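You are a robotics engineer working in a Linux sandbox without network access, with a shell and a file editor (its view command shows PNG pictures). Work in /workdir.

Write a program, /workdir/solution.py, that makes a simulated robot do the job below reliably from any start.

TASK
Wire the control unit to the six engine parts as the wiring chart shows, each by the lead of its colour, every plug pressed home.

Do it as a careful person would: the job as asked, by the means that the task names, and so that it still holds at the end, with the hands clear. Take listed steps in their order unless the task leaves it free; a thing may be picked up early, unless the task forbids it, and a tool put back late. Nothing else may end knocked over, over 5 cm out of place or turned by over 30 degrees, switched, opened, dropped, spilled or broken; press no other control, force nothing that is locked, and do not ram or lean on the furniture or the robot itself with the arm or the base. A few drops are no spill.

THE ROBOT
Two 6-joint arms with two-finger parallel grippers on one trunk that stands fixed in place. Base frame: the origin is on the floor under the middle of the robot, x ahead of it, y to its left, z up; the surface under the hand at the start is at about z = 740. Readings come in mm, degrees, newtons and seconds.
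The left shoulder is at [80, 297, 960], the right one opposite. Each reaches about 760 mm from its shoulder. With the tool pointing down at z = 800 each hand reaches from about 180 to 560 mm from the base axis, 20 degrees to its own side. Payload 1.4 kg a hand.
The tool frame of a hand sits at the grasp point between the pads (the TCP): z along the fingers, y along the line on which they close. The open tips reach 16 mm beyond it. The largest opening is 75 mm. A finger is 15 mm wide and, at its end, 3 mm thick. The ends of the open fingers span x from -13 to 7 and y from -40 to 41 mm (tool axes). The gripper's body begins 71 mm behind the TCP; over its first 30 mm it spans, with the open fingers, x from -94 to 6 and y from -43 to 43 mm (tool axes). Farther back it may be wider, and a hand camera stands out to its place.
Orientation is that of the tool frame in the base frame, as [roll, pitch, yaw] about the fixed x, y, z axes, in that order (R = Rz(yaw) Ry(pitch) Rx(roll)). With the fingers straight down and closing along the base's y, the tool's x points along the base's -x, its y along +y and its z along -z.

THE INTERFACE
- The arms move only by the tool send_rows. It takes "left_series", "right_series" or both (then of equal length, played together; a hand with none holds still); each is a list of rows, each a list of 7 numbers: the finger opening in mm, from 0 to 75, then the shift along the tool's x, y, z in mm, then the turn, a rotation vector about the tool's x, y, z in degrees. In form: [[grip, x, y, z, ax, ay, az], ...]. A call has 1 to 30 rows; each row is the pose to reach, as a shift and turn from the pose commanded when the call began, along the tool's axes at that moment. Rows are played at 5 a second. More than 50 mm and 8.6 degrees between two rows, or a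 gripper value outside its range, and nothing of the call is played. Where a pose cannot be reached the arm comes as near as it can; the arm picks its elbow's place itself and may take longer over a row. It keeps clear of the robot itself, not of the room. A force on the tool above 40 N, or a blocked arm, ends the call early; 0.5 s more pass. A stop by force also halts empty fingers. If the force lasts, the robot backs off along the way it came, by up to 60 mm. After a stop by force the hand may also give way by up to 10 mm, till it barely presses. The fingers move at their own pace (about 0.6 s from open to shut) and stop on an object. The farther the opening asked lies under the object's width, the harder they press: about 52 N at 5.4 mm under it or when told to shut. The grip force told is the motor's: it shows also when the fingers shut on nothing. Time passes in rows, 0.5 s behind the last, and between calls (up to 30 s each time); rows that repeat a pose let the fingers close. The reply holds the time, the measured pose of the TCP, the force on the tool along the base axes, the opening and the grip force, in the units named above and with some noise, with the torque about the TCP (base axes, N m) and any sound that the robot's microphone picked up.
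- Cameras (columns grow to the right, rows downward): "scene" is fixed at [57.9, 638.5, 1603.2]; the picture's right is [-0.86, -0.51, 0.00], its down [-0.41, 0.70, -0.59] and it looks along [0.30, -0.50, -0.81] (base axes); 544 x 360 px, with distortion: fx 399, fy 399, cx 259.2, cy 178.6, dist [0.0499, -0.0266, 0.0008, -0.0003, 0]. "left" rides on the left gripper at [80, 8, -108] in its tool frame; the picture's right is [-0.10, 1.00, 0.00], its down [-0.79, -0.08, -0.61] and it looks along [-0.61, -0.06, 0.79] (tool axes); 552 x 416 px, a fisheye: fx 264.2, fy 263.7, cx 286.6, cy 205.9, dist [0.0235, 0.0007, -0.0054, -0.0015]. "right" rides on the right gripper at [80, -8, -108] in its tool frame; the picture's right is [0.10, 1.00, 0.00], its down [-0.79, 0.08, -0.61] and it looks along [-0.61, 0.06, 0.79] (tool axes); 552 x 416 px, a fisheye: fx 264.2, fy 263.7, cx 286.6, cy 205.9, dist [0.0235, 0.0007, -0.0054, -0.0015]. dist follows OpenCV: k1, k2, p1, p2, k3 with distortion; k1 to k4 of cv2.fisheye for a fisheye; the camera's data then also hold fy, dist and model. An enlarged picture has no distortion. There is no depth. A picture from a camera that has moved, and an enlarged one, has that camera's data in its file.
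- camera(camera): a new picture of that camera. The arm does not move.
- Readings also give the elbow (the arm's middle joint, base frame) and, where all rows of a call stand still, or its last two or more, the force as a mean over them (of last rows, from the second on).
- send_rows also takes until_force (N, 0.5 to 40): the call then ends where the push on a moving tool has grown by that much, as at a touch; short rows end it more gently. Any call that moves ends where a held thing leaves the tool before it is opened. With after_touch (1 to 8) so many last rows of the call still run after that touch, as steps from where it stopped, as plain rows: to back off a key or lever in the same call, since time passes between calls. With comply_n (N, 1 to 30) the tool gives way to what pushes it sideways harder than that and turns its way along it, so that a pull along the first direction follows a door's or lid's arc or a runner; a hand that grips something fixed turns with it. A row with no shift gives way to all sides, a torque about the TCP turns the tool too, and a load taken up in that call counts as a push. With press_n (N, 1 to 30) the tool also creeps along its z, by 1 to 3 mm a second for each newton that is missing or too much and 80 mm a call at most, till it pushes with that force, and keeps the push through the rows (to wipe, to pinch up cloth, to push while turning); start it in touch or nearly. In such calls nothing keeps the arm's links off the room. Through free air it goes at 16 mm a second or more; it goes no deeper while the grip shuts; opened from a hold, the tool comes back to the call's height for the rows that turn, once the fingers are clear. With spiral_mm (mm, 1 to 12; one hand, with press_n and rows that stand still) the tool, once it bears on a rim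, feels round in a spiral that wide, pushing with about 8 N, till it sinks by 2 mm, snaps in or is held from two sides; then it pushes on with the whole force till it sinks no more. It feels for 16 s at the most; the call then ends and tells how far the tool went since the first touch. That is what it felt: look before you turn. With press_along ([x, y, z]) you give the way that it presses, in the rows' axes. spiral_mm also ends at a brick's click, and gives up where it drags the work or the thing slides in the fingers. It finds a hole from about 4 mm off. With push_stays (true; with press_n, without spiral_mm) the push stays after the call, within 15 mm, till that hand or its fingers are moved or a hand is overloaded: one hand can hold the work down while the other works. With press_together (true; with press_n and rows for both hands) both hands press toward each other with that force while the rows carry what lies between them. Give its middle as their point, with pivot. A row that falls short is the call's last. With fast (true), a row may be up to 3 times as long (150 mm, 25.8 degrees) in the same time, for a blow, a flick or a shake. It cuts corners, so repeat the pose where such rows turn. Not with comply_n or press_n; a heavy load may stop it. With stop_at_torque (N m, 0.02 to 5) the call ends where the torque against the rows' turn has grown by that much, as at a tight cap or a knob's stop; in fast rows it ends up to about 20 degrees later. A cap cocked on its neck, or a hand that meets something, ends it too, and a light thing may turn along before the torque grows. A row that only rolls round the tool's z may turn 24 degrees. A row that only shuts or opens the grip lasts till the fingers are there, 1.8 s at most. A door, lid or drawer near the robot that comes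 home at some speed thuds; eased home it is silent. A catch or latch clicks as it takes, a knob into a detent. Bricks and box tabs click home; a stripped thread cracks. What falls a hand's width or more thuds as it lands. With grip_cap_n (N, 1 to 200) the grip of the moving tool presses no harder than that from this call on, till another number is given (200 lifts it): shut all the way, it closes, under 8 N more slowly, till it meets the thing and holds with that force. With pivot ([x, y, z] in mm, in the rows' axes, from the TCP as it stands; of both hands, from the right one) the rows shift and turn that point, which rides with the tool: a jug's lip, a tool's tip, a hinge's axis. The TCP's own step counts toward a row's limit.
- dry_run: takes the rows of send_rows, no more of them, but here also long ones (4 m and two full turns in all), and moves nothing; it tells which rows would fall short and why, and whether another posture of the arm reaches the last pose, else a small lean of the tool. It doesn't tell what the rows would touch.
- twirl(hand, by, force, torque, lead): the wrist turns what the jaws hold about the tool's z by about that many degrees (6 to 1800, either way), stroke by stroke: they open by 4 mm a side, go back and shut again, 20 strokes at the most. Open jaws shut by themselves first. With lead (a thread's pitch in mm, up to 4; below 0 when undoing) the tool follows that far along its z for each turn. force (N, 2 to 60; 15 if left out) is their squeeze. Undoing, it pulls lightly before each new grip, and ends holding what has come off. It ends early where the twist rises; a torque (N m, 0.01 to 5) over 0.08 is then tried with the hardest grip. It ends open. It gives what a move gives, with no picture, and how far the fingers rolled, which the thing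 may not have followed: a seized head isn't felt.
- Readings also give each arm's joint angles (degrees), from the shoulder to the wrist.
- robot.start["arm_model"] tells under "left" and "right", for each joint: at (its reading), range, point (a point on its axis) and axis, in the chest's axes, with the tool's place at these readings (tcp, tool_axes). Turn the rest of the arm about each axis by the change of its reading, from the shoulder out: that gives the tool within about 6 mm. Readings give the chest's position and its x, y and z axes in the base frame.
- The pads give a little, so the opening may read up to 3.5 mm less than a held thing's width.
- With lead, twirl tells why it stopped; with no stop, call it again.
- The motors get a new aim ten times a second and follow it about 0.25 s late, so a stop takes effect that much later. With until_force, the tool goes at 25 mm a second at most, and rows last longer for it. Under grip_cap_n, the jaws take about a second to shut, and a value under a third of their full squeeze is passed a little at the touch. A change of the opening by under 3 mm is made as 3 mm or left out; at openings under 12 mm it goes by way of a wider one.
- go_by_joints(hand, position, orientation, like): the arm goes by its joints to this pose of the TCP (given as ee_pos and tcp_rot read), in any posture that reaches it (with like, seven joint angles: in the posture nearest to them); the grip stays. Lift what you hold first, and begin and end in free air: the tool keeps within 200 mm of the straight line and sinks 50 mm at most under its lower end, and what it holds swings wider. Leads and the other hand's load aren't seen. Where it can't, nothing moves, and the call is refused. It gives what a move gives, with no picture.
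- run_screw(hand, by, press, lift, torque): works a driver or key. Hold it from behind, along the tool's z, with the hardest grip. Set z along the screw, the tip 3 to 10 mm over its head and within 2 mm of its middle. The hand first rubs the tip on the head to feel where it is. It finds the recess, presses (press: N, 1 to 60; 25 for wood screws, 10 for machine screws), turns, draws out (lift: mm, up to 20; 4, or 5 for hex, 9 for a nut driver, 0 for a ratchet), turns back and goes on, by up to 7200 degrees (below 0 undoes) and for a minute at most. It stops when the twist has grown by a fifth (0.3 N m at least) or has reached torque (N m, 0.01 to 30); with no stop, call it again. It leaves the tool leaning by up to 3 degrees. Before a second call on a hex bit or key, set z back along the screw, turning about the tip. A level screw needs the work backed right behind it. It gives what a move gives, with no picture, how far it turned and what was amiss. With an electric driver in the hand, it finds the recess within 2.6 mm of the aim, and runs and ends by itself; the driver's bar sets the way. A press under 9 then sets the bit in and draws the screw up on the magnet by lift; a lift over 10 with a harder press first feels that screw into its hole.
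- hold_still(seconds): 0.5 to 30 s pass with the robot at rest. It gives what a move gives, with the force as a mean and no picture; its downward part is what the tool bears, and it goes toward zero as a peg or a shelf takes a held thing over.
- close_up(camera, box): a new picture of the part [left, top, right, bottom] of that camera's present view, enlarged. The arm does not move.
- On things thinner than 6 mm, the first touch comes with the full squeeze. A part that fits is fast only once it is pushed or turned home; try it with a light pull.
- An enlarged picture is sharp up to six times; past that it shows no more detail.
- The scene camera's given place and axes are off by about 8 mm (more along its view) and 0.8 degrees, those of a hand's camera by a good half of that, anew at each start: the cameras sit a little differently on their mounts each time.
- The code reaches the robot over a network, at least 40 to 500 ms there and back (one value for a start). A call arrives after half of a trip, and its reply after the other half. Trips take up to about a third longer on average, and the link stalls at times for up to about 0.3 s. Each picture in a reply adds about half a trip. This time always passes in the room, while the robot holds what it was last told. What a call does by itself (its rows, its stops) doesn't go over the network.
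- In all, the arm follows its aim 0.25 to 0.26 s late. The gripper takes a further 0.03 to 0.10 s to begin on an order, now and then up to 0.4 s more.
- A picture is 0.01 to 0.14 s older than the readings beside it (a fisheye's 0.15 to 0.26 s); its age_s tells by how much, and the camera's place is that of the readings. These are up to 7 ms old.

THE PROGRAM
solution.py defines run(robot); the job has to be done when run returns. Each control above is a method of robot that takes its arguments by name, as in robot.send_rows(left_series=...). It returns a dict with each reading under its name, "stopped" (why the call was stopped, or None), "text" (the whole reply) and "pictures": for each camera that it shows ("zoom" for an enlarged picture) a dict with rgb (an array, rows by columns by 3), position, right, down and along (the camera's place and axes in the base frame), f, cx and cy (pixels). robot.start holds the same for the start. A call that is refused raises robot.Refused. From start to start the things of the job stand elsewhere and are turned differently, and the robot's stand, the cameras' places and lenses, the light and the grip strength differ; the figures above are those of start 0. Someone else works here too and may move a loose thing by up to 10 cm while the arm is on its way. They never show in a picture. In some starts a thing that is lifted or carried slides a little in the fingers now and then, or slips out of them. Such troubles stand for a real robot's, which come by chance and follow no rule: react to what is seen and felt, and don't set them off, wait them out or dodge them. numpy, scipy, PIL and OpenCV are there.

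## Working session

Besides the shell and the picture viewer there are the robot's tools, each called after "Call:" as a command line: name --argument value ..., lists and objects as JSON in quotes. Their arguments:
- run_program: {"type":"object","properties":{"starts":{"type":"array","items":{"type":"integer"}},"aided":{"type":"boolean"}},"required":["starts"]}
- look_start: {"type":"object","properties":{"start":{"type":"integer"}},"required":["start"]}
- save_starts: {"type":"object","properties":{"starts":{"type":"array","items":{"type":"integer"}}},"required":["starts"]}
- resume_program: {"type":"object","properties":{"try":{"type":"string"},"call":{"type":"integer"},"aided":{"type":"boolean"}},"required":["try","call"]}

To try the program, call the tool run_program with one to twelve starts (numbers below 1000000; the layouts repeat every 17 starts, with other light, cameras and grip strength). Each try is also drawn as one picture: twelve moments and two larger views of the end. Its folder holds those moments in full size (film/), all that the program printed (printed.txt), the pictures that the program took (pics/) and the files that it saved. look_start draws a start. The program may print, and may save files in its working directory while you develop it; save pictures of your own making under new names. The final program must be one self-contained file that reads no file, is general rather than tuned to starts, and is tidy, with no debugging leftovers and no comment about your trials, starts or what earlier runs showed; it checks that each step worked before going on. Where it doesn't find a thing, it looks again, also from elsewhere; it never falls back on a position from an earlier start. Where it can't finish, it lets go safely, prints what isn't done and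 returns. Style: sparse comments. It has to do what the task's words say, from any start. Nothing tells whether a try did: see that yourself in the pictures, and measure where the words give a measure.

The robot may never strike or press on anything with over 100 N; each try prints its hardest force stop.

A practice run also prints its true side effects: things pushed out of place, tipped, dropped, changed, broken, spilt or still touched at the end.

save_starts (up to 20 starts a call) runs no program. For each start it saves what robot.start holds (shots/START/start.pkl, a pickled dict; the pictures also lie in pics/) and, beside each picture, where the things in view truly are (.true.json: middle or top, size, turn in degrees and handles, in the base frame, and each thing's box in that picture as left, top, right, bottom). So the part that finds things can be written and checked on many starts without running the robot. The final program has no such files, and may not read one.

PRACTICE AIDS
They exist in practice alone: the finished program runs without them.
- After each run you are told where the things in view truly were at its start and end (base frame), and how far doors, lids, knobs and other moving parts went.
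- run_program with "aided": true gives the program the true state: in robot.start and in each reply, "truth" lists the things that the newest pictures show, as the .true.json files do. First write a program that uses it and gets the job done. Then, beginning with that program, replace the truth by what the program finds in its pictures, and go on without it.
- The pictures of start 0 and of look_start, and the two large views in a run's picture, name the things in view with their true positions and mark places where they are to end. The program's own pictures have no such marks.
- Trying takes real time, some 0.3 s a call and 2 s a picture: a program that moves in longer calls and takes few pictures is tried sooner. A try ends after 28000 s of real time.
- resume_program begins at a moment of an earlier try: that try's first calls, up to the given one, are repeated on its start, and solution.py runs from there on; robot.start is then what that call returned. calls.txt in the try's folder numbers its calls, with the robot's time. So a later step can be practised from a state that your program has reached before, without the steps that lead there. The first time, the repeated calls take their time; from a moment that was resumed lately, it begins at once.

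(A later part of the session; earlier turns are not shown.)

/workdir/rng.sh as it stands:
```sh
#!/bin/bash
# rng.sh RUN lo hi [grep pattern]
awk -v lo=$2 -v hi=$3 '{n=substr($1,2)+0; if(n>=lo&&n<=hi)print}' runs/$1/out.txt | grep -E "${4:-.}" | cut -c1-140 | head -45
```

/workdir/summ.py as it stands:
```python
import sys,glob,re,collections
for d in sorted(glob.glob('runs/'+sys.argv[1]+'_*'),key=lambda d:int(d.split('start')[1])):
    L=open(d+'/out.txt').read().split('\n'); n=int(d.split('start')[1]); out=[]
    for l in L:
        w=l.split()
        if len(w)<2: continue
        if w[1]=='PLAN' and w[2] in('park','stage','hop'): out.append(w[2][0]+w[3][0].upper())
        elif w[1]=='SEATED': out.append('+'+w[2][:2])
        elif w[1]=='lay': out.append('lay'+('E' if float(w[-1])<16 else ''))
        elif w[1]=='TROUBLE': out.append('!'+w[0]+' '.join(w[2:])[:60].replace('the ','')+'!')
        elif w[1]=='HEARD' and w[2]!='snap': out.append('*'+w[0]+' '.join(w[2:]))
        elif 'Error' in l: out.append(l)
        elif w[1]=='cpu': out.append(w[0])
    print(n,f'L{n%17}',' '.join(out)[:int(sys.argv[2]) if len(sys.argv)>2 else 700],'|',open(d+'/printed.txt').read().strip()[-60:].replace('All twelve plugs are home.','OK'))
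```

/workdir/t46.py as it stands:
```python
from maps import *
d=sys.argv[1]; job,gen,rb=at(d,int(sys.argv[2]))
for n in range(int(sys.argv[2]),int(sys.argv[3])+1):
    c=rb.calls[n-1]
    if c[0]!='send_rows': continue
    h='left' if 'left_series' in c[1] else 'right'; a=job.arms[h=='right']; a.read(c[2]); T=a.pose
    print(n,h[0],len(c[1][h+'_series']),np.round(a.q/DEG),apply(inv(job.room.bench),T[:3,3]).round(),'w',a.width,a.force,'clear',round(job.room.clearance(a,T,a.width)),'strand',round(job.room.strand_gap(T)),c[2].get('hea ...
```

Call:
run_program --starts '[62,79,96,70,87,61,60,66,75,55,56,59]'

```text
start 62: the program ran to its end; ended at 3660 s after 2047 calls; force stops 0; side effects: none; picture: runs/031_start62/film.png
truly, at the start (base frame, mm): blue lead middle [486.0, -127.0, 781.0]; blue plug middle [438.0, -32.0, 747.0], turned 29.0 degrees; blue plug middle [478.0, -10.0, 747.0], turned 29.0 degrees; red lead middle [387.0, -37.0, 743.0]; red plug middle [397.0, 93.0, 747.0], turned -14.0 degrees; red plug middle [442.0, 81.0, 747.0], turned -14.0 degrees; yellow lead middle [332.0, -221.0, 743.0]; yellow plug middle [259.0, -113.0, 747.0], turned 24.0 degrees; yellow plug middle [301.0, -94.0, 747.0], turned 24.0 degrees; green lead middle [313.0, 415.0, 743.0]; green plug middle [252.0, 300.0, 747.0], turned 162.0 degrees; green plug middle [296.0, 286.0, 747.0], turned 162.0 degrees; orange lead middle [270.0, 162.0, 743.0]; orange plug middle [263.0, 32.0, 747.0], turned -173.0 degrees; orange plug middle [308.0, 38.0, 747.0], turned -173.0 degrees; white lead middle [467.0, 362.0, 769.0]
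truly, at the end (base frame, mm): blue lead middle [349.0, 214.0, 764.0]; blue plug middle [451.0, 231.0, 755.0], turned -111.0 degrees; blue plug middle [406.0, 343.0, 753.0], turned 2.0 degrees; red lead middle [372.0, 256.0, 757.0]; red plug middle [478.0, 294.0, 750.0], turned -131.0 degrees; red plug middle [479.0, 150.0, 788.0], turned -90.0 degrees; yellow lead middle [374.0, 45.0, 768.0]; yellow plug middle [479.0, 110.0, 788.0], turned -91.0 degrees; yellow plug middle [479.0, -85.0, 788.0], turned -91.0 degrees; green lead middle [404.0, 172.0, 762.0]; green plug middle [454.0, 257.0, 752.0], turned 123.0 degrees; green plug middle [479.0, 71.0, 788.0], turned 89.0 degrees; orange lead middle [377.0, -135.0, 766.0]; orange plug middle [476.0, 26.0, 788.0], turned 104.0 degrees; orange plug middle [479.0, -272.0, 788.0], turned 90.0 degrees; white plug middle [153.0, -125.0, 53.0], turned -62.0 degrees
Not done: red plug in socket PEDAL, blue plug in socket AIR, green plug in socket OXYGEN, blue plug in socket 1, orange plug in socket 5, white plug in socket 6, white plug in socket COIL.

start 79: the program ran to its end; ended at 3774 s after 1898 calls; force stops 3, the hardest at 40 N; side effects: none; picture: runs/031_start79/film.png
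truly, at the start (base frame, mm): blue lead middle [486.0, -127.0, 781.0]; blue plug middle [438.0, -32.0, 747.0], turned 29.0 degrees; blue plug middle [478.0, -10.0, 747.0], turned 29.0 degrees; red lead middle [387.0, -37.0, 743.0]; red plug middle [397.0, 93.0, 747.0], turned -14.0 degrees; red plug middle [442.0, 81.0, 747.0], turned -14.0 degrees; yellow lead middle [332.0, -221.0, 743.0]; yellow plug middle [259.0, -113.0, 747.0], turned 24.0 degrees; yellow plug middle [301.0, -94.0, 747.0], turned 24.0 degrees; green lead middle [313.0, 415.0, 743.0]; green plug middle [252.0, 300.0, 747.0], turned 162.0 degrees; green plug middle [296.0, 286.0, 747.0], turned 162.0 degrees; orange lead middle [270.0, 162.0, 743.0]; orange plug middle [263.0, 32.0, 747.0], turned -173.0 degrees; orange plug middle [308.0, 38.0, 747.0], turned -173.0 degrees; white lead middle [467.0, 362.0, 769.0]
truly, at the end (base frame, mm): blue lead middle [401.0, 285.0, 782.0]; blue plug middle [479.0, 191.0, 788.0], turned -91.0 degrees; blue plug middle [479.0, 356.0, 788.0], turned 90.0 degrees; red lead middle [385.0, 300.0, 756.0]; red plug middle [479.0, 452.0, 787.0], turned -90.0 degrees; red plug middle [479.0, 150.0, 787.0], turned -90.0 degrees; yellow lead middle [395.0, -44.0, 779.0]; yellow plug middle [479.0, 110.0, 788.0], turned -88.0 degrees; yellow plug middle [479.0, -86.0, 787.0], turned -90.0 degrees; green lead middle [364.0, 166.0, 758.0]; green plug middle [479.0, 70.0, 788.0], turned -91.0 degrees; green plug middle [479.0, 266.0, 787.0], turned -90.0 degrees; orange lead middle [378.0, -116.0, 775.0]; orange plug middle [479.0, 30.0, 788.0], turned 91.0 degrees; orange plug middle [479.0, -272.0, 788.0], turned 90.0 degrees; white lead middle [359.0, -83.0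, 766.0]
All twelve plugs are home.

start 96: the program ran to its end; ended at 4778 s after 2365 calls; force stops 2, the hardest at 40 N; side effects: none; picture: runs/031_start96/film.png
truly, at the start (base frame, mm): blue lead middle [486.0, -127.0, 781.0]; blue plug middle [438.0, -32.0, 747.0], turned 29.0 degrees; blue plug middle [478.0, -10.0, 747.0], turned 29.0 degrees; red lead middle [387.0, -37.0, 743.0]; red plug middle [397.0, 93.0, 747.0], turned -14.0 degrees; red plug middle [442.0, 81.0, 747.0], turned -14.0 degrees; yellow lead middle [332.0, -221.0, 743.0]; yellow plug middle [259.0, -113.0, 747.0], turned 24.0 degrees; yellow plug middle [301.0, -94.0, 747.0], turned 24.0 degrees; green lead middle [313.0, 415.0, 743.0]; green plug middle [252.0, 300.0, 747.0], turned 162.0 degrees; green plug middle [296.0, 286.0, 747.0], turned 162.0 degrees; orange lead middle [270.0, 162.0, 743.0]; orange plug middle [263.0, 32.0, 747.0], turned -173.0 degrees; orange plug middle [308.0, 38.0, 747.0], turned -173.0 degrees; white lead middle [467.0, 362.0, 769.0]
truly, at the end (base frame, mm): blue lead middle [335.0, 246.0, 772.0]; blue plug middle [479.0, 190.0, 788.0], turned -90.0 degrees; blue plug middle [292.0, 331.0, 752.0], turned 114.0 degrees; red lead middle [383.0, 300.0, 761.0]; red plug middle [479.0, 452.0, 787.0], turned -90.0 degrees; red plug middle [479.0, 150.0, 788.0], turned -91.0 degrees; yellow lead middle [362.0, 13.0, 761.0]; yellow plug middle [479.0, 110.0, 788.0], turned -90.0 degrees; yellow plug middle [479.0, -86.0, 788.0], turned -90.0 degrees; green lead middle [383.0, 168.0, 766.0]; green plug middle [478.0, 266.0, 787.0], turned -89.0 degrees; green plug middle [479.0, 70.0, 788.0], turned -91.0 degrees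; orange lead middle [385.0, -127.0, 783.0]; orange plug middle [479.0, 30.0, 788.0], turned 90.0 degrees; orange plug middle [479.0, -272.0, 788.0], turned 90.0 degrees; white lead middle [358.0, -90.0, 770.0]
Not done: blue plug in socket AIR.

start 70: the program ran to its end; ended at 2915 s after 1453 calls; force stops 0; side effects: none; picture: runs/031_start70/film.png
truly, at the start (base frame, mm): blue lead middle [473.0, -142.0, 772.0]; blue plug middle [431.0, -33.0, 747.0], turned 13.0 degrees; blue plug middle [475.0, -21.0, 747.0], turned 14.0 degrees; red lead middle [400.0, 77.0, 743.0]; red plug middle [325.0, 183.0, 747.0], turned 25.0 degrees; red plug middle [367.0, 203.0, 747.0], turned 25.0 degrees; yellow lead middle [369.0, -155.0, 743.0]; yellow plug middle [326.0, -32.0, 747.0], turned 9.0 degrees; yellow plug middle [372.0, -25.0, 747.0], turned 9.0 degrees; green lead middle [294.0, 451.0, 743.0]; green plug middle [255.0, 327.0, 747.0], turned 173.0 degrees; green plug middle [301.0, 321.0, 747.0], turned 173.0 degrees; orange lead middle [219.0, 244.0, 743.0]; orange plug middle [230.0, 114.0, 747.0], turned -165.0 degrees; orange plug middle [274.0, 126.0, 747.0], turned -165.0 degrees; white lead middle [463.0, 422.0, 743.0]
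truly, at the end (base frame, mm): blue lead middle [369.0, 324.0, 786.0]; blue plug middle [479.0, 240.0, 789.0], turned -90.0 degrees; blue plug middle [479.0, 406.0, 788.0], turned -90.0 degrees; red lead middle [382.0, 355.0, 764.0]; red plug middle [479.0, 502.0, 788.0], turned -90.0 degrees; red plug middle [479.0, 200.0, 787.0], turned -90.0 degrees; yellow lead middle [362.0, 65.0, 762.0]; yellow plug middle [479.0, 160.0, 788.0], turned -90.0 degrees; yellow plug middle [479.0, -36.0, 788.0], turned -90.0 degrees; green lead middle [363.0, 221.0, 760.0]; green plug middle [479.0, 120.0, 788.0], turned -90.0 degrees; green plug middle [479.0, 316.0, 788.0], turned -90.0 degrees; orange lead middle [380.0, -70.0, 764.0]; orange plug middle [479.0, -222.0, 787.0], turned -91.0 degrees; orange plug middle [479.0, 80.0, 788.0], turned -89.0 degrees; white lead middle [382.0, -77.0, 770.0]
All twelve plugs are home.

start 87: the program ran to its end; ended at 1625 s after 991 calls; force stops 0; side effects: none; picture: runs/031_start87/film.png
truly, at the start (base frame, mm): blue lead middle [473.0, -142.0, 772.0]; blue plug middle [431.0, -33.0, 747.0], turned 13.0 degrees; blue plug middle [475.0, -21.0, 747.0], turned 14.0 degrees; red lead middle [400.0, 77.0, 743.0]; red plug middle [325.0, 183.0, 747.0], turned 25.0 degrees; red plug middle [367.0, 203.0, 747.0], turned 25.0 degrees; yellow lead middle [369.0, -155.0, 743.0]; yellow plug middle [326.0, -32.0, 747.0], turned 9.0 degrees; yellow plug middle [372.0, -25.0, 747.0], turned 9.0 degrees; green lead middle [294.0, 451.0, 743.0]; green plug middle [255.0, 327.0, 747.0], turned 173.0 degrees; green plug middle [301.0, 321.0, 747.0], turned 173.0 degrees; orange lead middle [219.0, 244.0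, 743.0]; orange plug middle [230.0, 114.0, 747.0], turned -165.0 degrees; orange plug middle [274.0, 126.0, 747.0], turned -165.0 degrees; white lead middle [463.0, 422.0, 743.0]
truly, at the end (base frame, mm): blue lead middle [369.0, 320.0, 786.0]; blue plug middle [479.0, 240.0, 788.0], turned -90.0 degrees; blue plug middle [479.0, 406.0, 788.0], turned -90.0 degrees; red lead middle [382.0, 350.0, 762.0]; red plug middle [479.0, 502.0, 788.0], turned -90.0 degrees; red plug middle [479.0, 200.0, 788.0], turned -90.0 degrees; yellow lead middle [363.0, 64.0, 760.0]; yellow plug middle [479.0, 160.0, 788.0], turned -90.0 degrees; yellow plug middle [479.0, -36.0, 788.0], turned -90.0 degrees; green lead middle [363.0, 219.0, 760.0]; green plug middle [479.0, 120.0, 788.0], turned -90.0 degrees; green plug middle [479.0, 316.0, 788.0], turned -90.0 degrees; orange lead middle [380.0, -65.0, 768.0]; orange plug middle [479.0, -222.0, 788.0], turned -90.0 degrees; orange plug middle [479.0, 80.0, 788.0], turned -90.0 degrees; white lead middle [359.0, -43.0, 761.0]
All twelve plugs are home.

start 61: the program ran to its end; ended at 1925 s after 1035 calls; force stops 1, the hardest at 40 N; side effects: none; picture: runs/031_start61/film.png
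truly, at the start (base frame, mm): blue lead middle [377.0, -283.0, 746.0]; blue plug middle [414.0, -159.0, 751.0], turned -26.0 degrees; blue plug middle [444.0, -173.0, 747.0], turned -22.0 degrees; red lead middle [407.0, -4.0, 764.0]; red plug middle [399.0, 106.0, 747.0], turned -30.0 degrees; red plug middle [439.0, 83.0, 747.0], turned -30.0 degrees; yellow lead middle [397.0, -202.0, 743.0]; yellow plug middle [375.0, -74.0, 747.0], turned -4.0 degrees; yellow plug middle [422.0, -75.0, 747.0], turned -1.0 degrees; green lead middle [390.0, 431.0, 743.0]; green plug middle [319.0, 322.0, 747.0], turned 157.0 degrees; green plug middle [361.0, 304.0, 747.0], turned 157.0 degrees; orange lead middle [363.0, 136.0, 743.0]; orange plug middle [304.0, 20.0, 747.0], turned 163.0 degrees; orange plug middle [348.0, 7.0, 747.0], turned 163.0 degrees; white lead middle [478.0, 424.0, 743.0]
truly, at the end (base frame, mm): blue lead middle [424.0, 266.0, 764.0]; blue plug middle [529.0, 190.0, 788.0], turned -90.0 degrees; blue plug middle [529.0, 356.0, 788.0], turned -90.0 degrees; red lead middle [444.0, 302.0, 774.0]; red plug middle [529.0, 452.0, 788.0], turned -90.0 degrees; red plug middle [529.0, 150.0, 788.0], turned -91.0 degrees; yellow lead middle [413.0, 13.0, 762.0]; yellow plug middle [529.0, 110.0, 788.0], turned -90.0 degrees; yellow plug middle [529.0, -86.0, 788.0], turned -90.0 degrees; green lead middle [413.0, 180.0, 764.0]; green plug middle [529.0, 70.0, 788.0], turned -90.0 degrees; green plug middle [529.0, 266.0, 788.0], turned -90.0 degrees; orange lead middle [429.0, -122.0, 773.0]; orange plug middle [529.0, 30.0, 788.0], turned 90.0 degrees; orange plug middle [529.0, -272.0, 788.0], turned 90.0 degrees; white lead middle [410.0, -89.0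, 760.0]
All twelve plugs are home.

start 60: the program ran to its end; ended at 1662 s after 983 calls; force stops 0; side effects: none; picture: runs/031_start60/film.png
truly, at the start (base frame, mm): blue lead middle [471.0, -254.0, 743.0]; blue plug middle [436.0, -134.0, 747.0], turned 16.0 degrees; blue plug middle [481.0, -122.0, 747.0], turned 16.0 degrees; red lead middle [450.0, 15.0, 743.0]; red plug middle [386.0, 126.0, 747.0], turned 24.0 degrees; red plug middle [428.0, 145.0, 747.0], turned 24.0 degrees; yellow lead middle [264.0, -300.0, 743.0]; yellow plug middle [248.0, -171.0, 747.0], turned -3.0 degrees; yellow plug middle [294.0, -174.0, 747.0], turned -3.0 degrees; green lead middle [294.0, 395.0, 744.0]; green plug middle [235.0, 292.0, 747.0], turned 169.0 degrees; green plug middle [277.0, 256.0, 747.0], turned 169.0 degrees; orange lead middle [345.0, 19.0, 743.0]; orange plug middle [287.0, -95.0, 747.0], turned 160.0 degrees; orange plug middle [330.0, -111.0, 747.0], turned 160.0 degrees; white lead middle [357.0, 398.0, 744.0]
truly, at the end (base frame, mm): blue lead middle [359.0, 218.0, 764.0]; blue plug middle [479.0, 306.0, 788.0], turned -90.0 degrees; blue plug middle [479.0, 140.0, 788.0], turned -90.0 degrees; red lead middle [379.0, 245.0, 767.0]; red plug middle [479.0, 402.0, 788.0], turned -89.0 degrees; red plug middle [478.0, 100.0, 789.0], turned -91.0 degrees; yellow lead middle [362.0, -37.0, 762.0]; yellow plug middle [479.0, 60.0, 788.0], turned -89.0 degrees; yellow plug middle [479.0, -136.0, 788.0], turned -90.0 degrees; green lead middle [363.0, 124.0, 763.0]; green plug middle [479.0, 20.0, 788.0], turned -90.0 degrees; green plug middle [479.0, 216.0, 788.0], turned -90.0 degrees; orange lead middle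 [377.0, -170.0, 773.0]; orange plug middle [479.0, -322.0, 788.0], turned -90.0 degrees; orange plug middle [479.0, -20.0, 788.0], turned -90.0 degrees; white lead middle [358.0, -138.0, 766.0]
All twelve plugs are home.

start 66: the program ran to its end; ended at 1645 s after 947 calls; force stops 0; side effects: none; picture: runs/031_start66/film.png
truly, at the start (base frame, mm): blue lead middle [421.0, -282.0, 744.0]; blue plug middle [407.0, -153.0, 747.0], turned 0.0 degrees; blue plug middle [452.0, -156.0, 747.0], turned -6.0 degrees; red lead middle [476.0, -15.0, 743.0]; red plug middle [456.0, 113.0, 747.0], turned -2.0 degrees; red plug middle [501.0, 112.0, 747.0], turned -1.0 degrees; yellow lead middle [355.0, -272.0, 744.0]; yellow plug middle [290.0, -162.0, 747.0], turned 22.0 degrees; yellow plug middle [326.0, -146.0, 747.0], turned 19.0 degrees; green lead middle [365.0, 377.0, 743.0]; green plug middle [310.0, 259.0, 747.0], turned 165.0 degrees; green plug middle [354.0, 247.0, 747.0], turned 164.0 degrees; orange lead middle [405.0, 110.0, 743.0]; orange plug middle [317.0, 14.0, 747.0], turned 148.0 degrees; orange plug middle [357.0, -11.0, 747.0], turned 148.0 degrees; white lead middle [435.0, 402.0, 744.0]
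truly, at the end (base frame, mm): blue lead middle [438.0, 296.0, 767.0]; blue plug middle [529.0, 356.0, 788.0], turned -90.0 degrees; blue plug middle [529.0, 190.0, 788.0], turned -90.0 degrees; red lead middle [460.0, 304.0, 766.0]; red plug middle [529.0, 150.0, 788.0], turned -90.0 degrees; red plug middle [529.0, 452.0, 788.0], turned -90.0 degrees; yellow lead middle [412.0, 12.0, 762.0]; yellow plug middle [529.0, 110.0, 788.0], turned -90.0 degrees; yellow plug middle [529.0, -86.0, 788.0], turned -90.0 degrees; green lead middle [414.0, 169.0, 760.0]; green plug middle [529.0, 70.0, 788.0], turned -90.0 degrees; green plug middle [529.0, 266.0, 788.0], turned -90.0 degrees; orange lead middle [428.0, -122.0, 773.0]; orange plug middle [529.0, 30.0, 788.0], turned 90.0 degrees; orange plug middle [529.0, -272.0, 788.0], turned 90.0 degrees; white lead middle [409.0, -94.0, 762.0]
All twelve plugs are home.

start 75: the program ran to its end; ended at 2002 s after 1090 calls; force stops 0; side effects: none; picture: runs/031_start75/film.png
truly, at the start (base frame, mm): blue lead middle [467.0, -323.0, 743.0]; blue plug middle [417.0, -205.0, 747.0], turned 17.0 degrees; blue plug middle [461.0, -192.0, 747.0], turned 17.0 degrees; red lead middle [405.0, 38.0, 743.0]; red plug middle [392.0, 167.0, 747.0], turned -4.0 degrees; red plug middle [438.0, 164.0, 747.0], turned -4.0 degrees; yellow lead middle [362.0, -194.0, 743.0]; yellow plug middle [277.0, -98.0, 747.0], turned 36.0 degrees; yellow plug middle [314.0, -71.0, 747.0], turned 36.0 degrees; green lead middle [284.0, 453.0, 746.0]; green plug middle [221.0, 334.0, 747.0], turned 163.0 degrees; green plug middle [276.0, 326.0, 747.0], turned 164.0 degrees; orange lead middle [282.0, 198.0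, 743.0]; orange plug middle [251.0, 83.0, 747.0], turned 163.0 degrees; orange plug middle [295.0, 70.0, 747.0], turned 163.0 degrees; white lead middle [280.0, 410.0, 743.0]
truly, at the end (base frame, mm): blue lead middle [359.0, 275.0, 764.0]; blue plug middle [479.0, 356.0, 788.0], turned -90.0 degrees; blue plug middle [479.0, 190.0, 788.0], turned -90.0 degrees; red lead middle [410.0, 302.0, 762.0]; red plug middle [479.0, 150.0, 788.0], turned -90.0 degrees; red plug middle [479.0, 451.0, 788.0], turned -88.0 degrees; yellow lead middle [362.0, 7.0, 765.0]; yellow plug middle [479.0, 110.0, 788.0], turned -90.0 degrees; yellow plug middle [479.0, -86.0, 788.0], turned -90.0 degrees; green lead middle [363.0, 171.0, 766.0]; green plug middle [479.0, 70.0, 788.0], turned -90.0 degrees; green plug middle [479.0, 266.0, 788.0], turned -90.0 degrees; orange lead middle [378.0, -122.0, 767.0]; orange plug middle [479.0, -272.0, 788.0], turned -90.0 degrees; orange plug middle [479.0, 30.0, 788.0], turned -89.0 degrees; white lead middle [359.0, -90.0, 761.0]
All twelve plugs are home.

start 55: the program ran to its end; ended at 1616 s after 870 calls; force stops 0; side effects: none; picture: runs/031_start55/film.png
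truly, at the start (base frame, mm): blue lead middle [426.0, -293.0, 743.0]; blue plug middle [412.0, -164.0, 747.0], turned -4.0 degrees; blue plug middle [458.0, -167.0, 747.0], turned -4.0 degrees; red lead middle [426.0, -13.0, 743.0]; red plug middle [418.0, 117.0, 747.0], turned -7.0 degrees; red plug middle [464.0, 112.0, 747.0], turned -7.0 degrees; yellow lead middle [279.0, -256.0, 743.0]; yellow plug middle [297.0, -127.0, 747.0], turned -18.0 degrees; yellow plug middle [341.0, -141.0, 747.0], turned -18.0 degrees; green lead middle [353.0, 457.0, 743.0]; green plug middle [317.0, 332.0, 747.0], turned 174.0 degrees; green plug middle [362.0, 327.0, 747.0], turned 174.0 degrees; orange lead middle [293.0, 206.0, 743.0]; orange plug middle [295.0, 76.0, 747.0], turned -169.0 degrees; orange plug middle [340.0, 85.0, 747.0], turned -169.0 degrees; white lead middle [425.0, 379.0, 743.0]
truly, at the end (base frame, mm): blue lead middle [425.0, 265.0, 765.0]; blue plug middle [529.0, 190.0, 788.0], turned -90.0 degrees; blue plug middle [529.0, 356.0, 788.0], turned -90.0 degrees; red lead middle [432.0, 303.0, 763.0]; red plug middle [529.0, 452.0, 788.0], turned -90.0 degrees; red plug middle [529.0, 150.0, 788.0], turned -90.0 degrees; yellow lead middle [414.0, 15.0, 760.0]; yellow plug middle [529.0, 110.0, 788.0], turned -90.0 degrees; yellow plug middle [529.0, -86.0, 788.0], turned -90.0 degrees; green lead middle [413.0, 168.0, 761.0]; green plug middle [529.0, 70.0, 788.0], turned -90.0 degrees; green plug middle [529.0, 266.0, 788.0], turned -90.0 degrees; orange lead middle [434.0, -124.0, 773.0]; orange plug middle [529.0, 30.0, 788.0], turned -90.0 degrees; orange plug middle [529.0, -272.0, 788.0], turned -90.0 degrees; white lead middle [410.0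, -89.0, 761.0]
All twelve plugs are home.

start 56: the program ran to its end; ended at 1419 s after 930 calls; force stops 1, the hardest at 40 N; side effects: none; picture: runs/031_start56/film.png
truly, at the start (base frame, mm): blue lead middle [352.0, -324.0, 743.0]; blue plug middle [392.0, -201.0, 747.0], turned -27.0 degrees; blue plug middle [433.0, -222.0, 747.0], turned -27.0 degrees; red lead middle [408.0, -74.0, 743.0]; red plug middle [332.0, 32.0, 747.0], turned 26.0 degrees; red plug middle [373.0, 52.0, 747.0], turned 26.0 degrees; yellow lead middle [267.0, -322.0, 743.0]; yellow plug middle [264.0, -191.0, 747.0], turned -4.0 degrees; yellow plug middle [307.0, -200.0, 747.0], turned -14.0 degrees; green lead middle [260.0, 375.0, 743.0]; green plug middle [262.0, 245.0, 747.0], turned -169.0 degrees; green plug middle [307.0, 253.0, 747.0], turned -169.0 degrees; orange lead middle [304.0, 16.0, 743.0]; orange plug middle [299.0, -107.0, 747.0], turned 174.0 degrees; orange plug middle [345.0, -112.0, 747.0], turned 174.0 degrees; white lead middle [456.0, 274.0, 743.0]
truly, at the end (base frame, mm): blue lead middle [374.0, 216.0, 763.0]; blue plug middle [479.0, 140.0, 788.0], turned -90.0 degrees; blue plug middle [479.0, 306.0, 788.0], turned -89.0 degrees; red lead middle [382.0, 252.0, 761.0]; red plug middle [479.0, 402.0, 788.0], turned -90.0 degrees; red plug middle [479.0, 100.0, 788.0], turned -90.0 degrees; yellow lead middle [364.0, -36.0, 760.0]; yellow plug middle [479.0, 60.0, 788.0], turned -89.0 degrees; yellow plug middle [479.0, -136.0, 787.0], turned -90.0 degrees; green lead middle [362.0, 117.0, 762.0]; green plug middle [479.0, 20.0, 788.0], turned -91.0 degrees; green plug middle [479.0, 216.0, 788.0], turned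 -90.0 degrees; orange lead middle [378.0, -176.0, 773.0]; orange plug middle [479.0, -322.0, 788.0], turned -90.0 degrees; orange plug middle [479.0, -20.0, 788.0], turned -90.0 degrees; white lead middle [358.0, -140.0, 767.0]
All twelve plugs are home.

start 59: the program ran to its end; ended at 2067 s after 1200 calls; force stops 0; side effects: none; picture: runs/031_start59/film.png
truly, at the start (base frame, mm): blue lead middle [406.0, -219.0, 743.0]; blue plug middle [414.0, -89.0, 747.0], turned -14.0 degrees; blue plug middle [459.0, -100.0, 747.0], turned -14.0 degrees; red lead middle [338.0, 121.0, 743.0]; red plug middle [374.0, 246.0, 747.0], turned -25.0 degrees; red plug middle [416.0, 225.0, 747.0], turned -27.0 degrees; yellow lead middle [269.0, -250.0, 743.0]; yellow plug middle [256.0, -121.0, 747.0], turned -5.0 degrees; yellow plug middle [302.0, -124.0, 747.0], turned -5.0 degrees; green lead middle [230.0, 474.0, 743.0]; green plug middle [244.0, 344.0, 747.0], turned -164.0 degrees; green plug middle [288.0, 357.0, 747.0], turned -164.0 degrees; orange lead middle [334.0, 134.0, 743.0]; orange plug middle [262.0, 27.0, 747.0], turned 160.0 degrees; orange plug middle [304.0, 6.0, 747.0], turned 156.0 degrees; white lead middle [465.0, 481.0, 743.0]
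truly, at the end (base frame, mm): blue lead middle [380.0, 339.0, 774.0]; blue plug middle [479.0, 406.0, 788.0], turned -90.0 degrees; blue plug middle [479.0, 240.0, 788.0], turned -91.0 degrees; red lead middle [381.0, 351.0, 761.0]; red plug middle [479.0, 502.0, 787.0], turned -89.0 degrees; red plug middle [479.0, 200.0, 788.0], turned -90.0 degrees; yellow lead middle [378.0, 66.0, 766.0]; yellow plug middle [479.0, -36.0, 788.0], turned -92.0 degrees; yellow plug middle [479.0, 160.0, 788.0], turned -90.0 degrees; green lead middle [363.0, 219.0, 761.0]; green plug middle [479.0, 120.0, 788.0], turned -90.0 degrees; green plug middle [479.0, 316.0, 788.0], turned -89.0 degrees; orange lead middle [378.0, -68.0, 771.0]; orange plug middle [479.0, -222.0, 788.0], turned -90.0 degrees; orange plug middle [479.0, 80.0, 788.0], turned -90.0 degrees; white lead middle [383.0, -44.0, 762.0]
All twelve plugs are home.
```

```bash
cd /workdir; python3 summ.py 031 700
```

```text
55 L4 hO pO pW sR ![127]left arm cannot reach that far! sR +2 +PE sB +1 +AI hW pW sG +OX +4 sY +CR +3 sW +CO +6 sO +TH +5 ![854]audit PEDAL 1.77! [870] | OK
56 L5 hO pO pW sR +2 +PE sB +1 +AI hW pW sG ![454]left arm stopped short: stopped in row 1 (left hand): th! lay +OX +4 sY +CR +3 sW +CO ![739]fingers do not get down beside white plug! +6 sO +TH +5 ![896]audit CRANK 2.81! [930] | OK
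59 L8 hO *[53]thud pO pW sR +2 +PE sB +1 +AI hW pW sG +OX +4 hO pO hO pO hY sY ![769]fingers did not get yellow cable alone! sY ![790]fingers did not get yellow cable alone! sY ![853]yellow plug has moved! ![887]fingers do not get down beside yellow plug! +CR +3 sW +CO +6 sO +5 +TH [1200] | OK
60 L9 pO pW pG sR +PE ![227]no room for hand at red plug! sR +2 pG sB +AI +1 hW ![456]left arm stopped short: out of reach! hW pW sG +OX +4 sY +CR +3 sW +6 +CO sO +5 +TH [983] | OK
61 L10 pW pG sR ![119]fingers did not get red cable alone! sR ![143]fingers did not get red cable alone! sR +PE +2 hO pO sB +1 +AI hW pW sG +OX +4 sY ![712]yellow plug does not go into socket CRANK! lay +CR +3 sW +6 +CO sO +TH +5 [1035] | OK
62 L11 hO pO pW pG sR +2 +PE pG hB sB ![383]blue plug has moved! hB ![407]blue lead is no longer there! sB ![453]on edge! sB ![496]on edge! sB layE +1 layE layE layE layE layE ![781]no room for hand at blue plug! ![788]blue plug is no longer there! lay sG +4 +OX sY +CR +3 hW sW *[1106]thud, thud, thud ![1129]no loose white plug in sight! ![1140]no loose white plug in sight! ![1151]no loose white plug in sight! ![1162]no loose white plug in sight! ![1173]no loose white plug in sight! ![1184]no loose white plug in sight! ![1195]no loose white plug in sight! ![1206]no loose white plug in sight! ![1217]no loose white plug in sight! ![1228]no loose white plug in sight! ![1239]no loose white plug in sigh | socket 5, white plug in socket 6, white plug in socket COIL.
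66 L15 hO pO pW pG sR +PE +2 pY pY sB +1 +AI hW pW sG +OX +4 sY +CR +3 sW +CO +6 sO +TH +5 [947] | OK
70 L2 pW pB sR +PE +2 hB sB +1 layE layE layE layE ![421]blue plug has moved! layE layE +AI hW pW sG +OX +4 sY +CR +3 pO ![803]left arm stopped short: out of reach! sW +CO ![887]fingers do not get down beside white plug! ![904]white plug is not held squarely! sW +6 sO ![1000]left arm stopped short: out of reach! ![1012]no way to move orange lead! +5 ![1052]left arm stopped short: out of reach! ![1057]left arm stopped short: out of reach! ![1062]left arm stopped short: out of reach! sO ![1079]left arm stopped short: out of reach! ![1086]left arm stopped short: out of reach! sO ![1200]orange plug does not go into socket THROTTLE! lay *[1218]pop ![1253]audit THROTTLE 3.47! ![1273]audit THROTTLE 3.23! | OK
75 L7 hO pO pG pW sR +PE ![254]red plug is not held squarely! sR +2 pG sB +AI sB +1 hW pW sG +OX +4 sY ![763]yellow plug does not sit in fingers! +3 +CR sW +CO +6 sO +TH +5 ![1066]audit 2 1.62! [1090] | OK
79 L11 hO pO pW pW pW sR +2 +PE hB sB ![378]on edge! sB ![404]left arm stopped short: stopped in row 1 (left hand): th! sB sB ![496]on edge! sB layE layE layE layE layE ![721]left arm stopped short: stopped in row 1 (left hand): th! layE layE layE layE layE +1 sG +OX +4 sY +CR +3 sW +6 ![1300]white plug does not go into socket COIL! lay +CO sO +TH +5 ![1459]blue plug is no longer there! layE layE ![1533]blue plug is not held squarely! ![1549]blue plug is not held squarely! layE layE layE *[1629]thud ![1633]left arm cannot reach that far! ![1640]left arm cannot reach that far! ![1647]left arm cannot reach that far! layE ![1690]right arm stopped short: stopped in row 1 (right hand): ! sB layE +AI ![1 | OK
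87 L2 pW pB sR +2 +PE hB sB +1 +AI hW pW sG ![478]green plug does not sit in fingers! lay +OX +4 sY +CR +3 pO ![677]left arm stopped short: out of reach! sW +CO +6 sO ![797]left arm stopped short: out of reach! sO +TH ![882]no room for hand at orange plug! ![898]no way to move orange lead! ![907]no room for hand at orange plug! +5 ![973]audit AIR 0.95! [991] | OK
96 L11 hO ![39]left arm stopped short: out of reach! pW hO ![92]left arm stopped short: stopped in row 1 (left hand): th! hO sR +PE +2 pO hB sB ![350]on edge! sB ![368]left arm stopped short: out of reach! sB +1 ![456]left arm stopped short: stopped in row 1 (left hand): th! layE layE *[515]pop layE ![547]audit: not home 1 None! +1 sB *[627]pop ![642]audit: not home 1 None! ![666]audit: not home 1 None! ![673]audit: not home AIR None! ![693]no room for hand at blue plug! +1 ![770]audit: not home AIR None! sB ![817]blue lead is caught! ![844]no loose blue plug in sight! ![869]no loose blue plug in sight! sG +4 +OX sY +CR +3 hW sW +6 +CO sO +TH sO ![1363]audit: not home 5 None! sO sO ![1464]orange le | Not done: blue plug in socket AIR.
```

View /workdir/runs/031_start96/film.png

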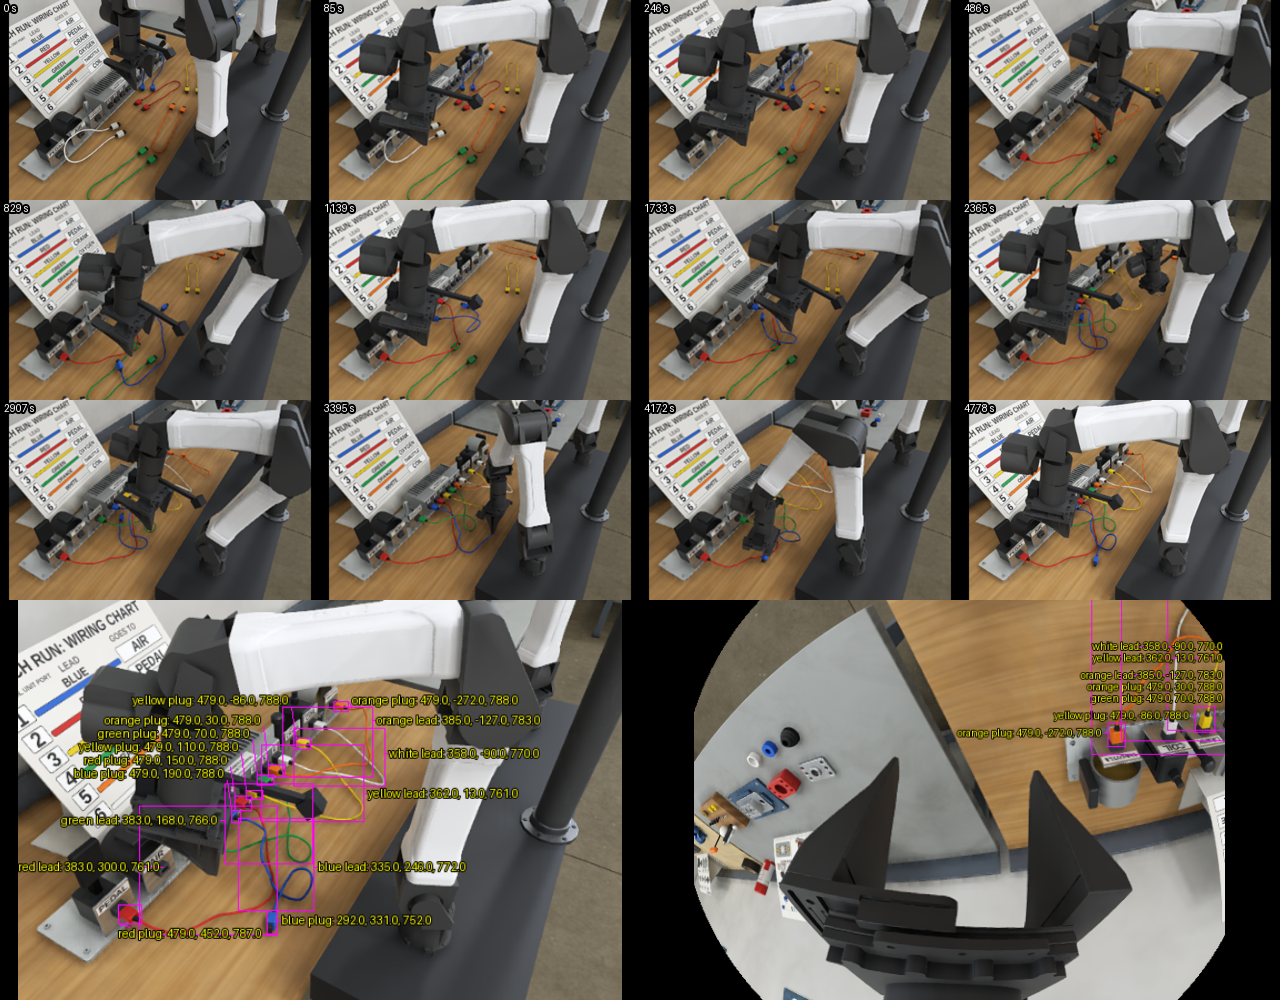

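```bash
cd /workdir && ./rng.sh 031_start62 1040 1130 | cut -c1-170 | grep -v "legs\|sight" | head -40; python3 t46.py 031_start62 1090 1110; python3 maps.py 031_start62 1045 1060 1075 1090 1107 1120
```

```text
[1050] blockers ()
[1050] PLAN hop white left [-273.63  597.63] ([-160. -170.] 80.0 245.0 1.0 11.43 -118.54 118.54)
[1053] recentre 0.75 [-1  1] 0.0
[1058] pinch 3.0 [-3.63 -1.11  7.04] [-2.3 -4.2  7.8]
[1073] STEP white
[1084] blockers ()
[1084] PLAN stage white right [-146.52 -165.85] ([-250. -155.] -50.0 225.0 3.32 5.14 96.95 -96.95)
[1086] recentre 0.82 [ 2 -2] 0.0
[1091] pinch 2.7 [0.24 0.69 1.4 ] [ 0.1 -1.1  6. ]
[1105] STEP white
[1106] HEARD thud, thud, thud
[1118] best inf None
[1129] STEP white
1090 r 3 [ 39.  33. 114.  21.   8.  49.] [-145. -168.  -29.] w 22.2 [-0.5 -0.4  6.5] clear 40 strand 34 
1091 r 4 [ 39.  33. 114.  21.   8.  49.] [-144. -167.  -29.] w 2.7 [ 0.1 -1.1  6. ] clear 40 strand 34 
1092 r 5 [ 36.  34. 102.  39.  -0.  47.] [-142. -157.   15.] w 2.5 [-0.3 -1.3 -1.5] clear 40 strand 58 
1093 r 5 [41. 33. 82. 58. -1. 52.] [-134. -110.   99.] w 2.7 [-4.4 -5.1 -1.1] clear 40 strand 100 
1094 r 5 [45. 37. 58. 74. -1. 55.] [-130.  -64.  177.] w 2.7 [-4.1 -3.8 -3.1] clear 40 strand 100 
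1095 r 5 [47. 35. 43. 77. -2. 58.] [-125.  -26.  264.] w 2.7 [-4.2 -3.  -5.6] clear 40 strand 100 
1096 r 5 [42. 30. 50. 79. -2. 37.] [-117.  -91.  263.] w 2.7 [3.3 3.8 1.1] clear 40 strand 100 
1097 r 5 [35. 23. 59. 78. -1. 16.] [-108. -160.  264.] w 2.7 [ 0.   0.6 -1.4] clear 40 strand 100 
1098 r 5 [28. 14. 71. 75. -0. -7.] [-104. -236.  265.] w 2.7 [4.3 2.5 2.3] clear 40 strand 100 
1099 r 5 [ 19.  11.  74.  77.   0. -29.] [ -96. -308.  263.] w 2.7 [2.1 2.4 1.4] clear 40 strand 100 
1100 r 2 [ 15.  11.  76.  79.   0. -37.] [ -97. -335.  262.] w 2.7 [ 2.6  2.1 -1.2] clear 40 strand 100 
1101 r 4 [ 15.  11.  76.  79.   0. -37.] [ -97. -335.  262.] w 2.7 [2.2 1.6 0.1] clear 40 strand 100 
1102 r 30 [ 52.  38. 103.  44.  -1.  -1.] [-232. -161.   -2.] w 2.5 [-1.6 -2.4  1.2] clear 14 strand 97 
1103 r 6 [55. 49. 93. 52. -1.  3.] [-246. -147.  -23.] w 2.5 [-1.1 -3.1  1.1] clear 10 strand 98 
1104 r 4 [55. 49. 93. 52. -1.  3.] [-246. -147.  -23.] w 21.5 [-0.7 -1.9  0.8] clear 9 strand 98 
1105 r 6 [56. 44. 93. 58. -1.  4.] [-256. -149.   14.] w 21.5 [ 0.9  1.7 -1.3] clear 18 strand 100 
1106 r 15 [ 24. -24. 121.  70.   3.  18.] [-266. -324.  197.] w 75.0 [-0.1  0.4  0.7] clear 40 strand 100 thud, thud, thud
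1108 r 9 [-22. -25. 122.  70.  -3. -27.] [-268. -459.  196.] w 75.0 [-1.   1.1 -0.1] clear 40 strand 100 
1110 r 13 [ 45. -10. 112.  68.   5.  40.] [-265. -229.  197.] w 75.0 [-1.1 -1.9 -2. ] clear 40 strand 100 Traceback (most recent call last):
  File "/workdir/maps.py", line 18, in <module>
    job,gen,rb=at(d); calls=rb.calls
               ~~^^^
  File "/workdir/maps.py", line 7, in at
    rb=Replay(d); job=Job(rb); S=pickle.load(open(rb.d+'/states.pkl','rb')); k=max(k for k in S if k<=n); _restore(job,S[k]); rb.i=k
  File "/workdir/dev.py", line 26, in __init__
    def __init__(s,d,stop=None): s.d,s.start,s.calls=load(d); s.i=0; s.stop=stop or len(s.calls)
                                                     ~~~~^^^
  File "/workdir/dev.py", line 20, in load
    d=glob.glob(f'/workdir/runs/{d}')[0]; return (d,*_load(d))
      ~~~~~~~~~~~~~~~~~~~~~~~~~~~~~~~^^^
IndexError: list index out of range
```

View /workdir/v/m.png

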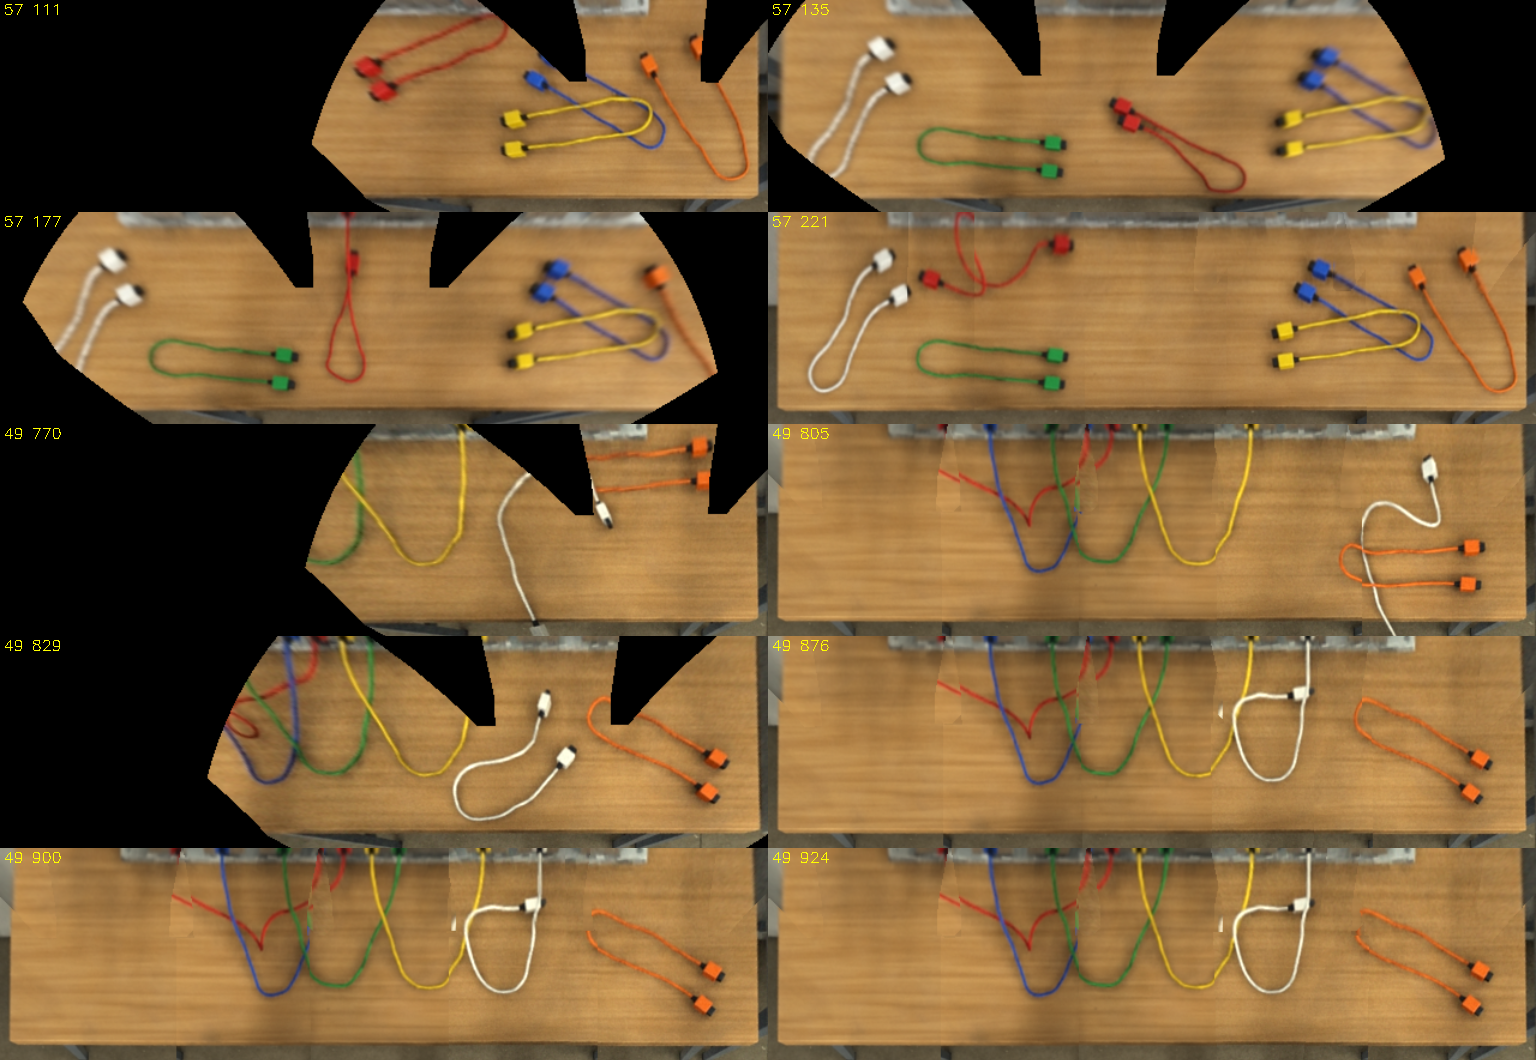

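```bash
cd /workdir && cat maps.py; python3 maps.py 031_start62 1030 1130
```

```text
"""maps.py RUN lo hi: every survey (wide pictures in a row of overviews) as a picture strip"""
from dev import *
import copy
_z=open('/workdir/src/z_dev.py').read(); exec(_z[_z.index('_ARM ='):_z.index('class Recorder')])
def at(d,n=10**9):
    """job in the saved state at or before call n, and a generator of views"""
    rb=Replay(d); job=Job(rb); S=pickle.load(open(rb.d+'/states.pkl','rb')); k=max(k for k in S if k<=n); _restore(job,S[k]); rb.i=k
    def gen(want):
        for i,(n,kw,r) in enumerate(rb.calls):
            if n in('camera','close_up'):
                if i in want: yield i,View(picture(rb.d,i,rb.calls)[1],job.arms[kw['camera']=='right'])
            elif 'left_width' in r:
                for a in job.arms: a.read(r)
    return job,gen,rb
if __name__=='__main__':
  ims=[]
  for d,lo,hi in zip(*[iter(sys.argv[1:])]*3):
    job,gen,rb=at(d); calls=rb.calls
    idx=[i for i,c in enumerate(calls) if c[0]=='camera' and max(int(lo),26)<=i<=int(hi) and c[1]['camera']!='scene']
    rgb=None; last=-9
    def flush():
        if rgb is not None:
            o=np.clip(rgb,0,255).astype(np.uint8)[28:205,20:660,::-1][::-1,::-1].copy(); o=cv2.resize(o,None,fx=1.2,fy=1.2); cv2.putText(o,f'{d[-2:]} {last}',(3,14),0,.5,(0,255,255),1); ims.append(o)
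    for i,v in gen(idx):
        if v.arm.pose[2,3]<930 or v.width<60: continue
        if i-last>4: flush(); rgb=np.zeros((*CELLS.shape[:2],3),np.float32); rng=np.full(CELLS.shape[:2],700.)
        last=i
        P=apply(inv(v.pose)@job.room.bench,np.dstack([CELLS,np.full(CELLS.shape[:2],-44.7)])); ok=norm(P)<rng; ok[ok]=v.sees(P[ok],4.)
        rgb[ok]=sample(v.rgb,v.project(P))[ok]; rng[ok]=norm(P)[ok]
    flush()
  mont(ims,'v/m.png',2,rot=False)
```

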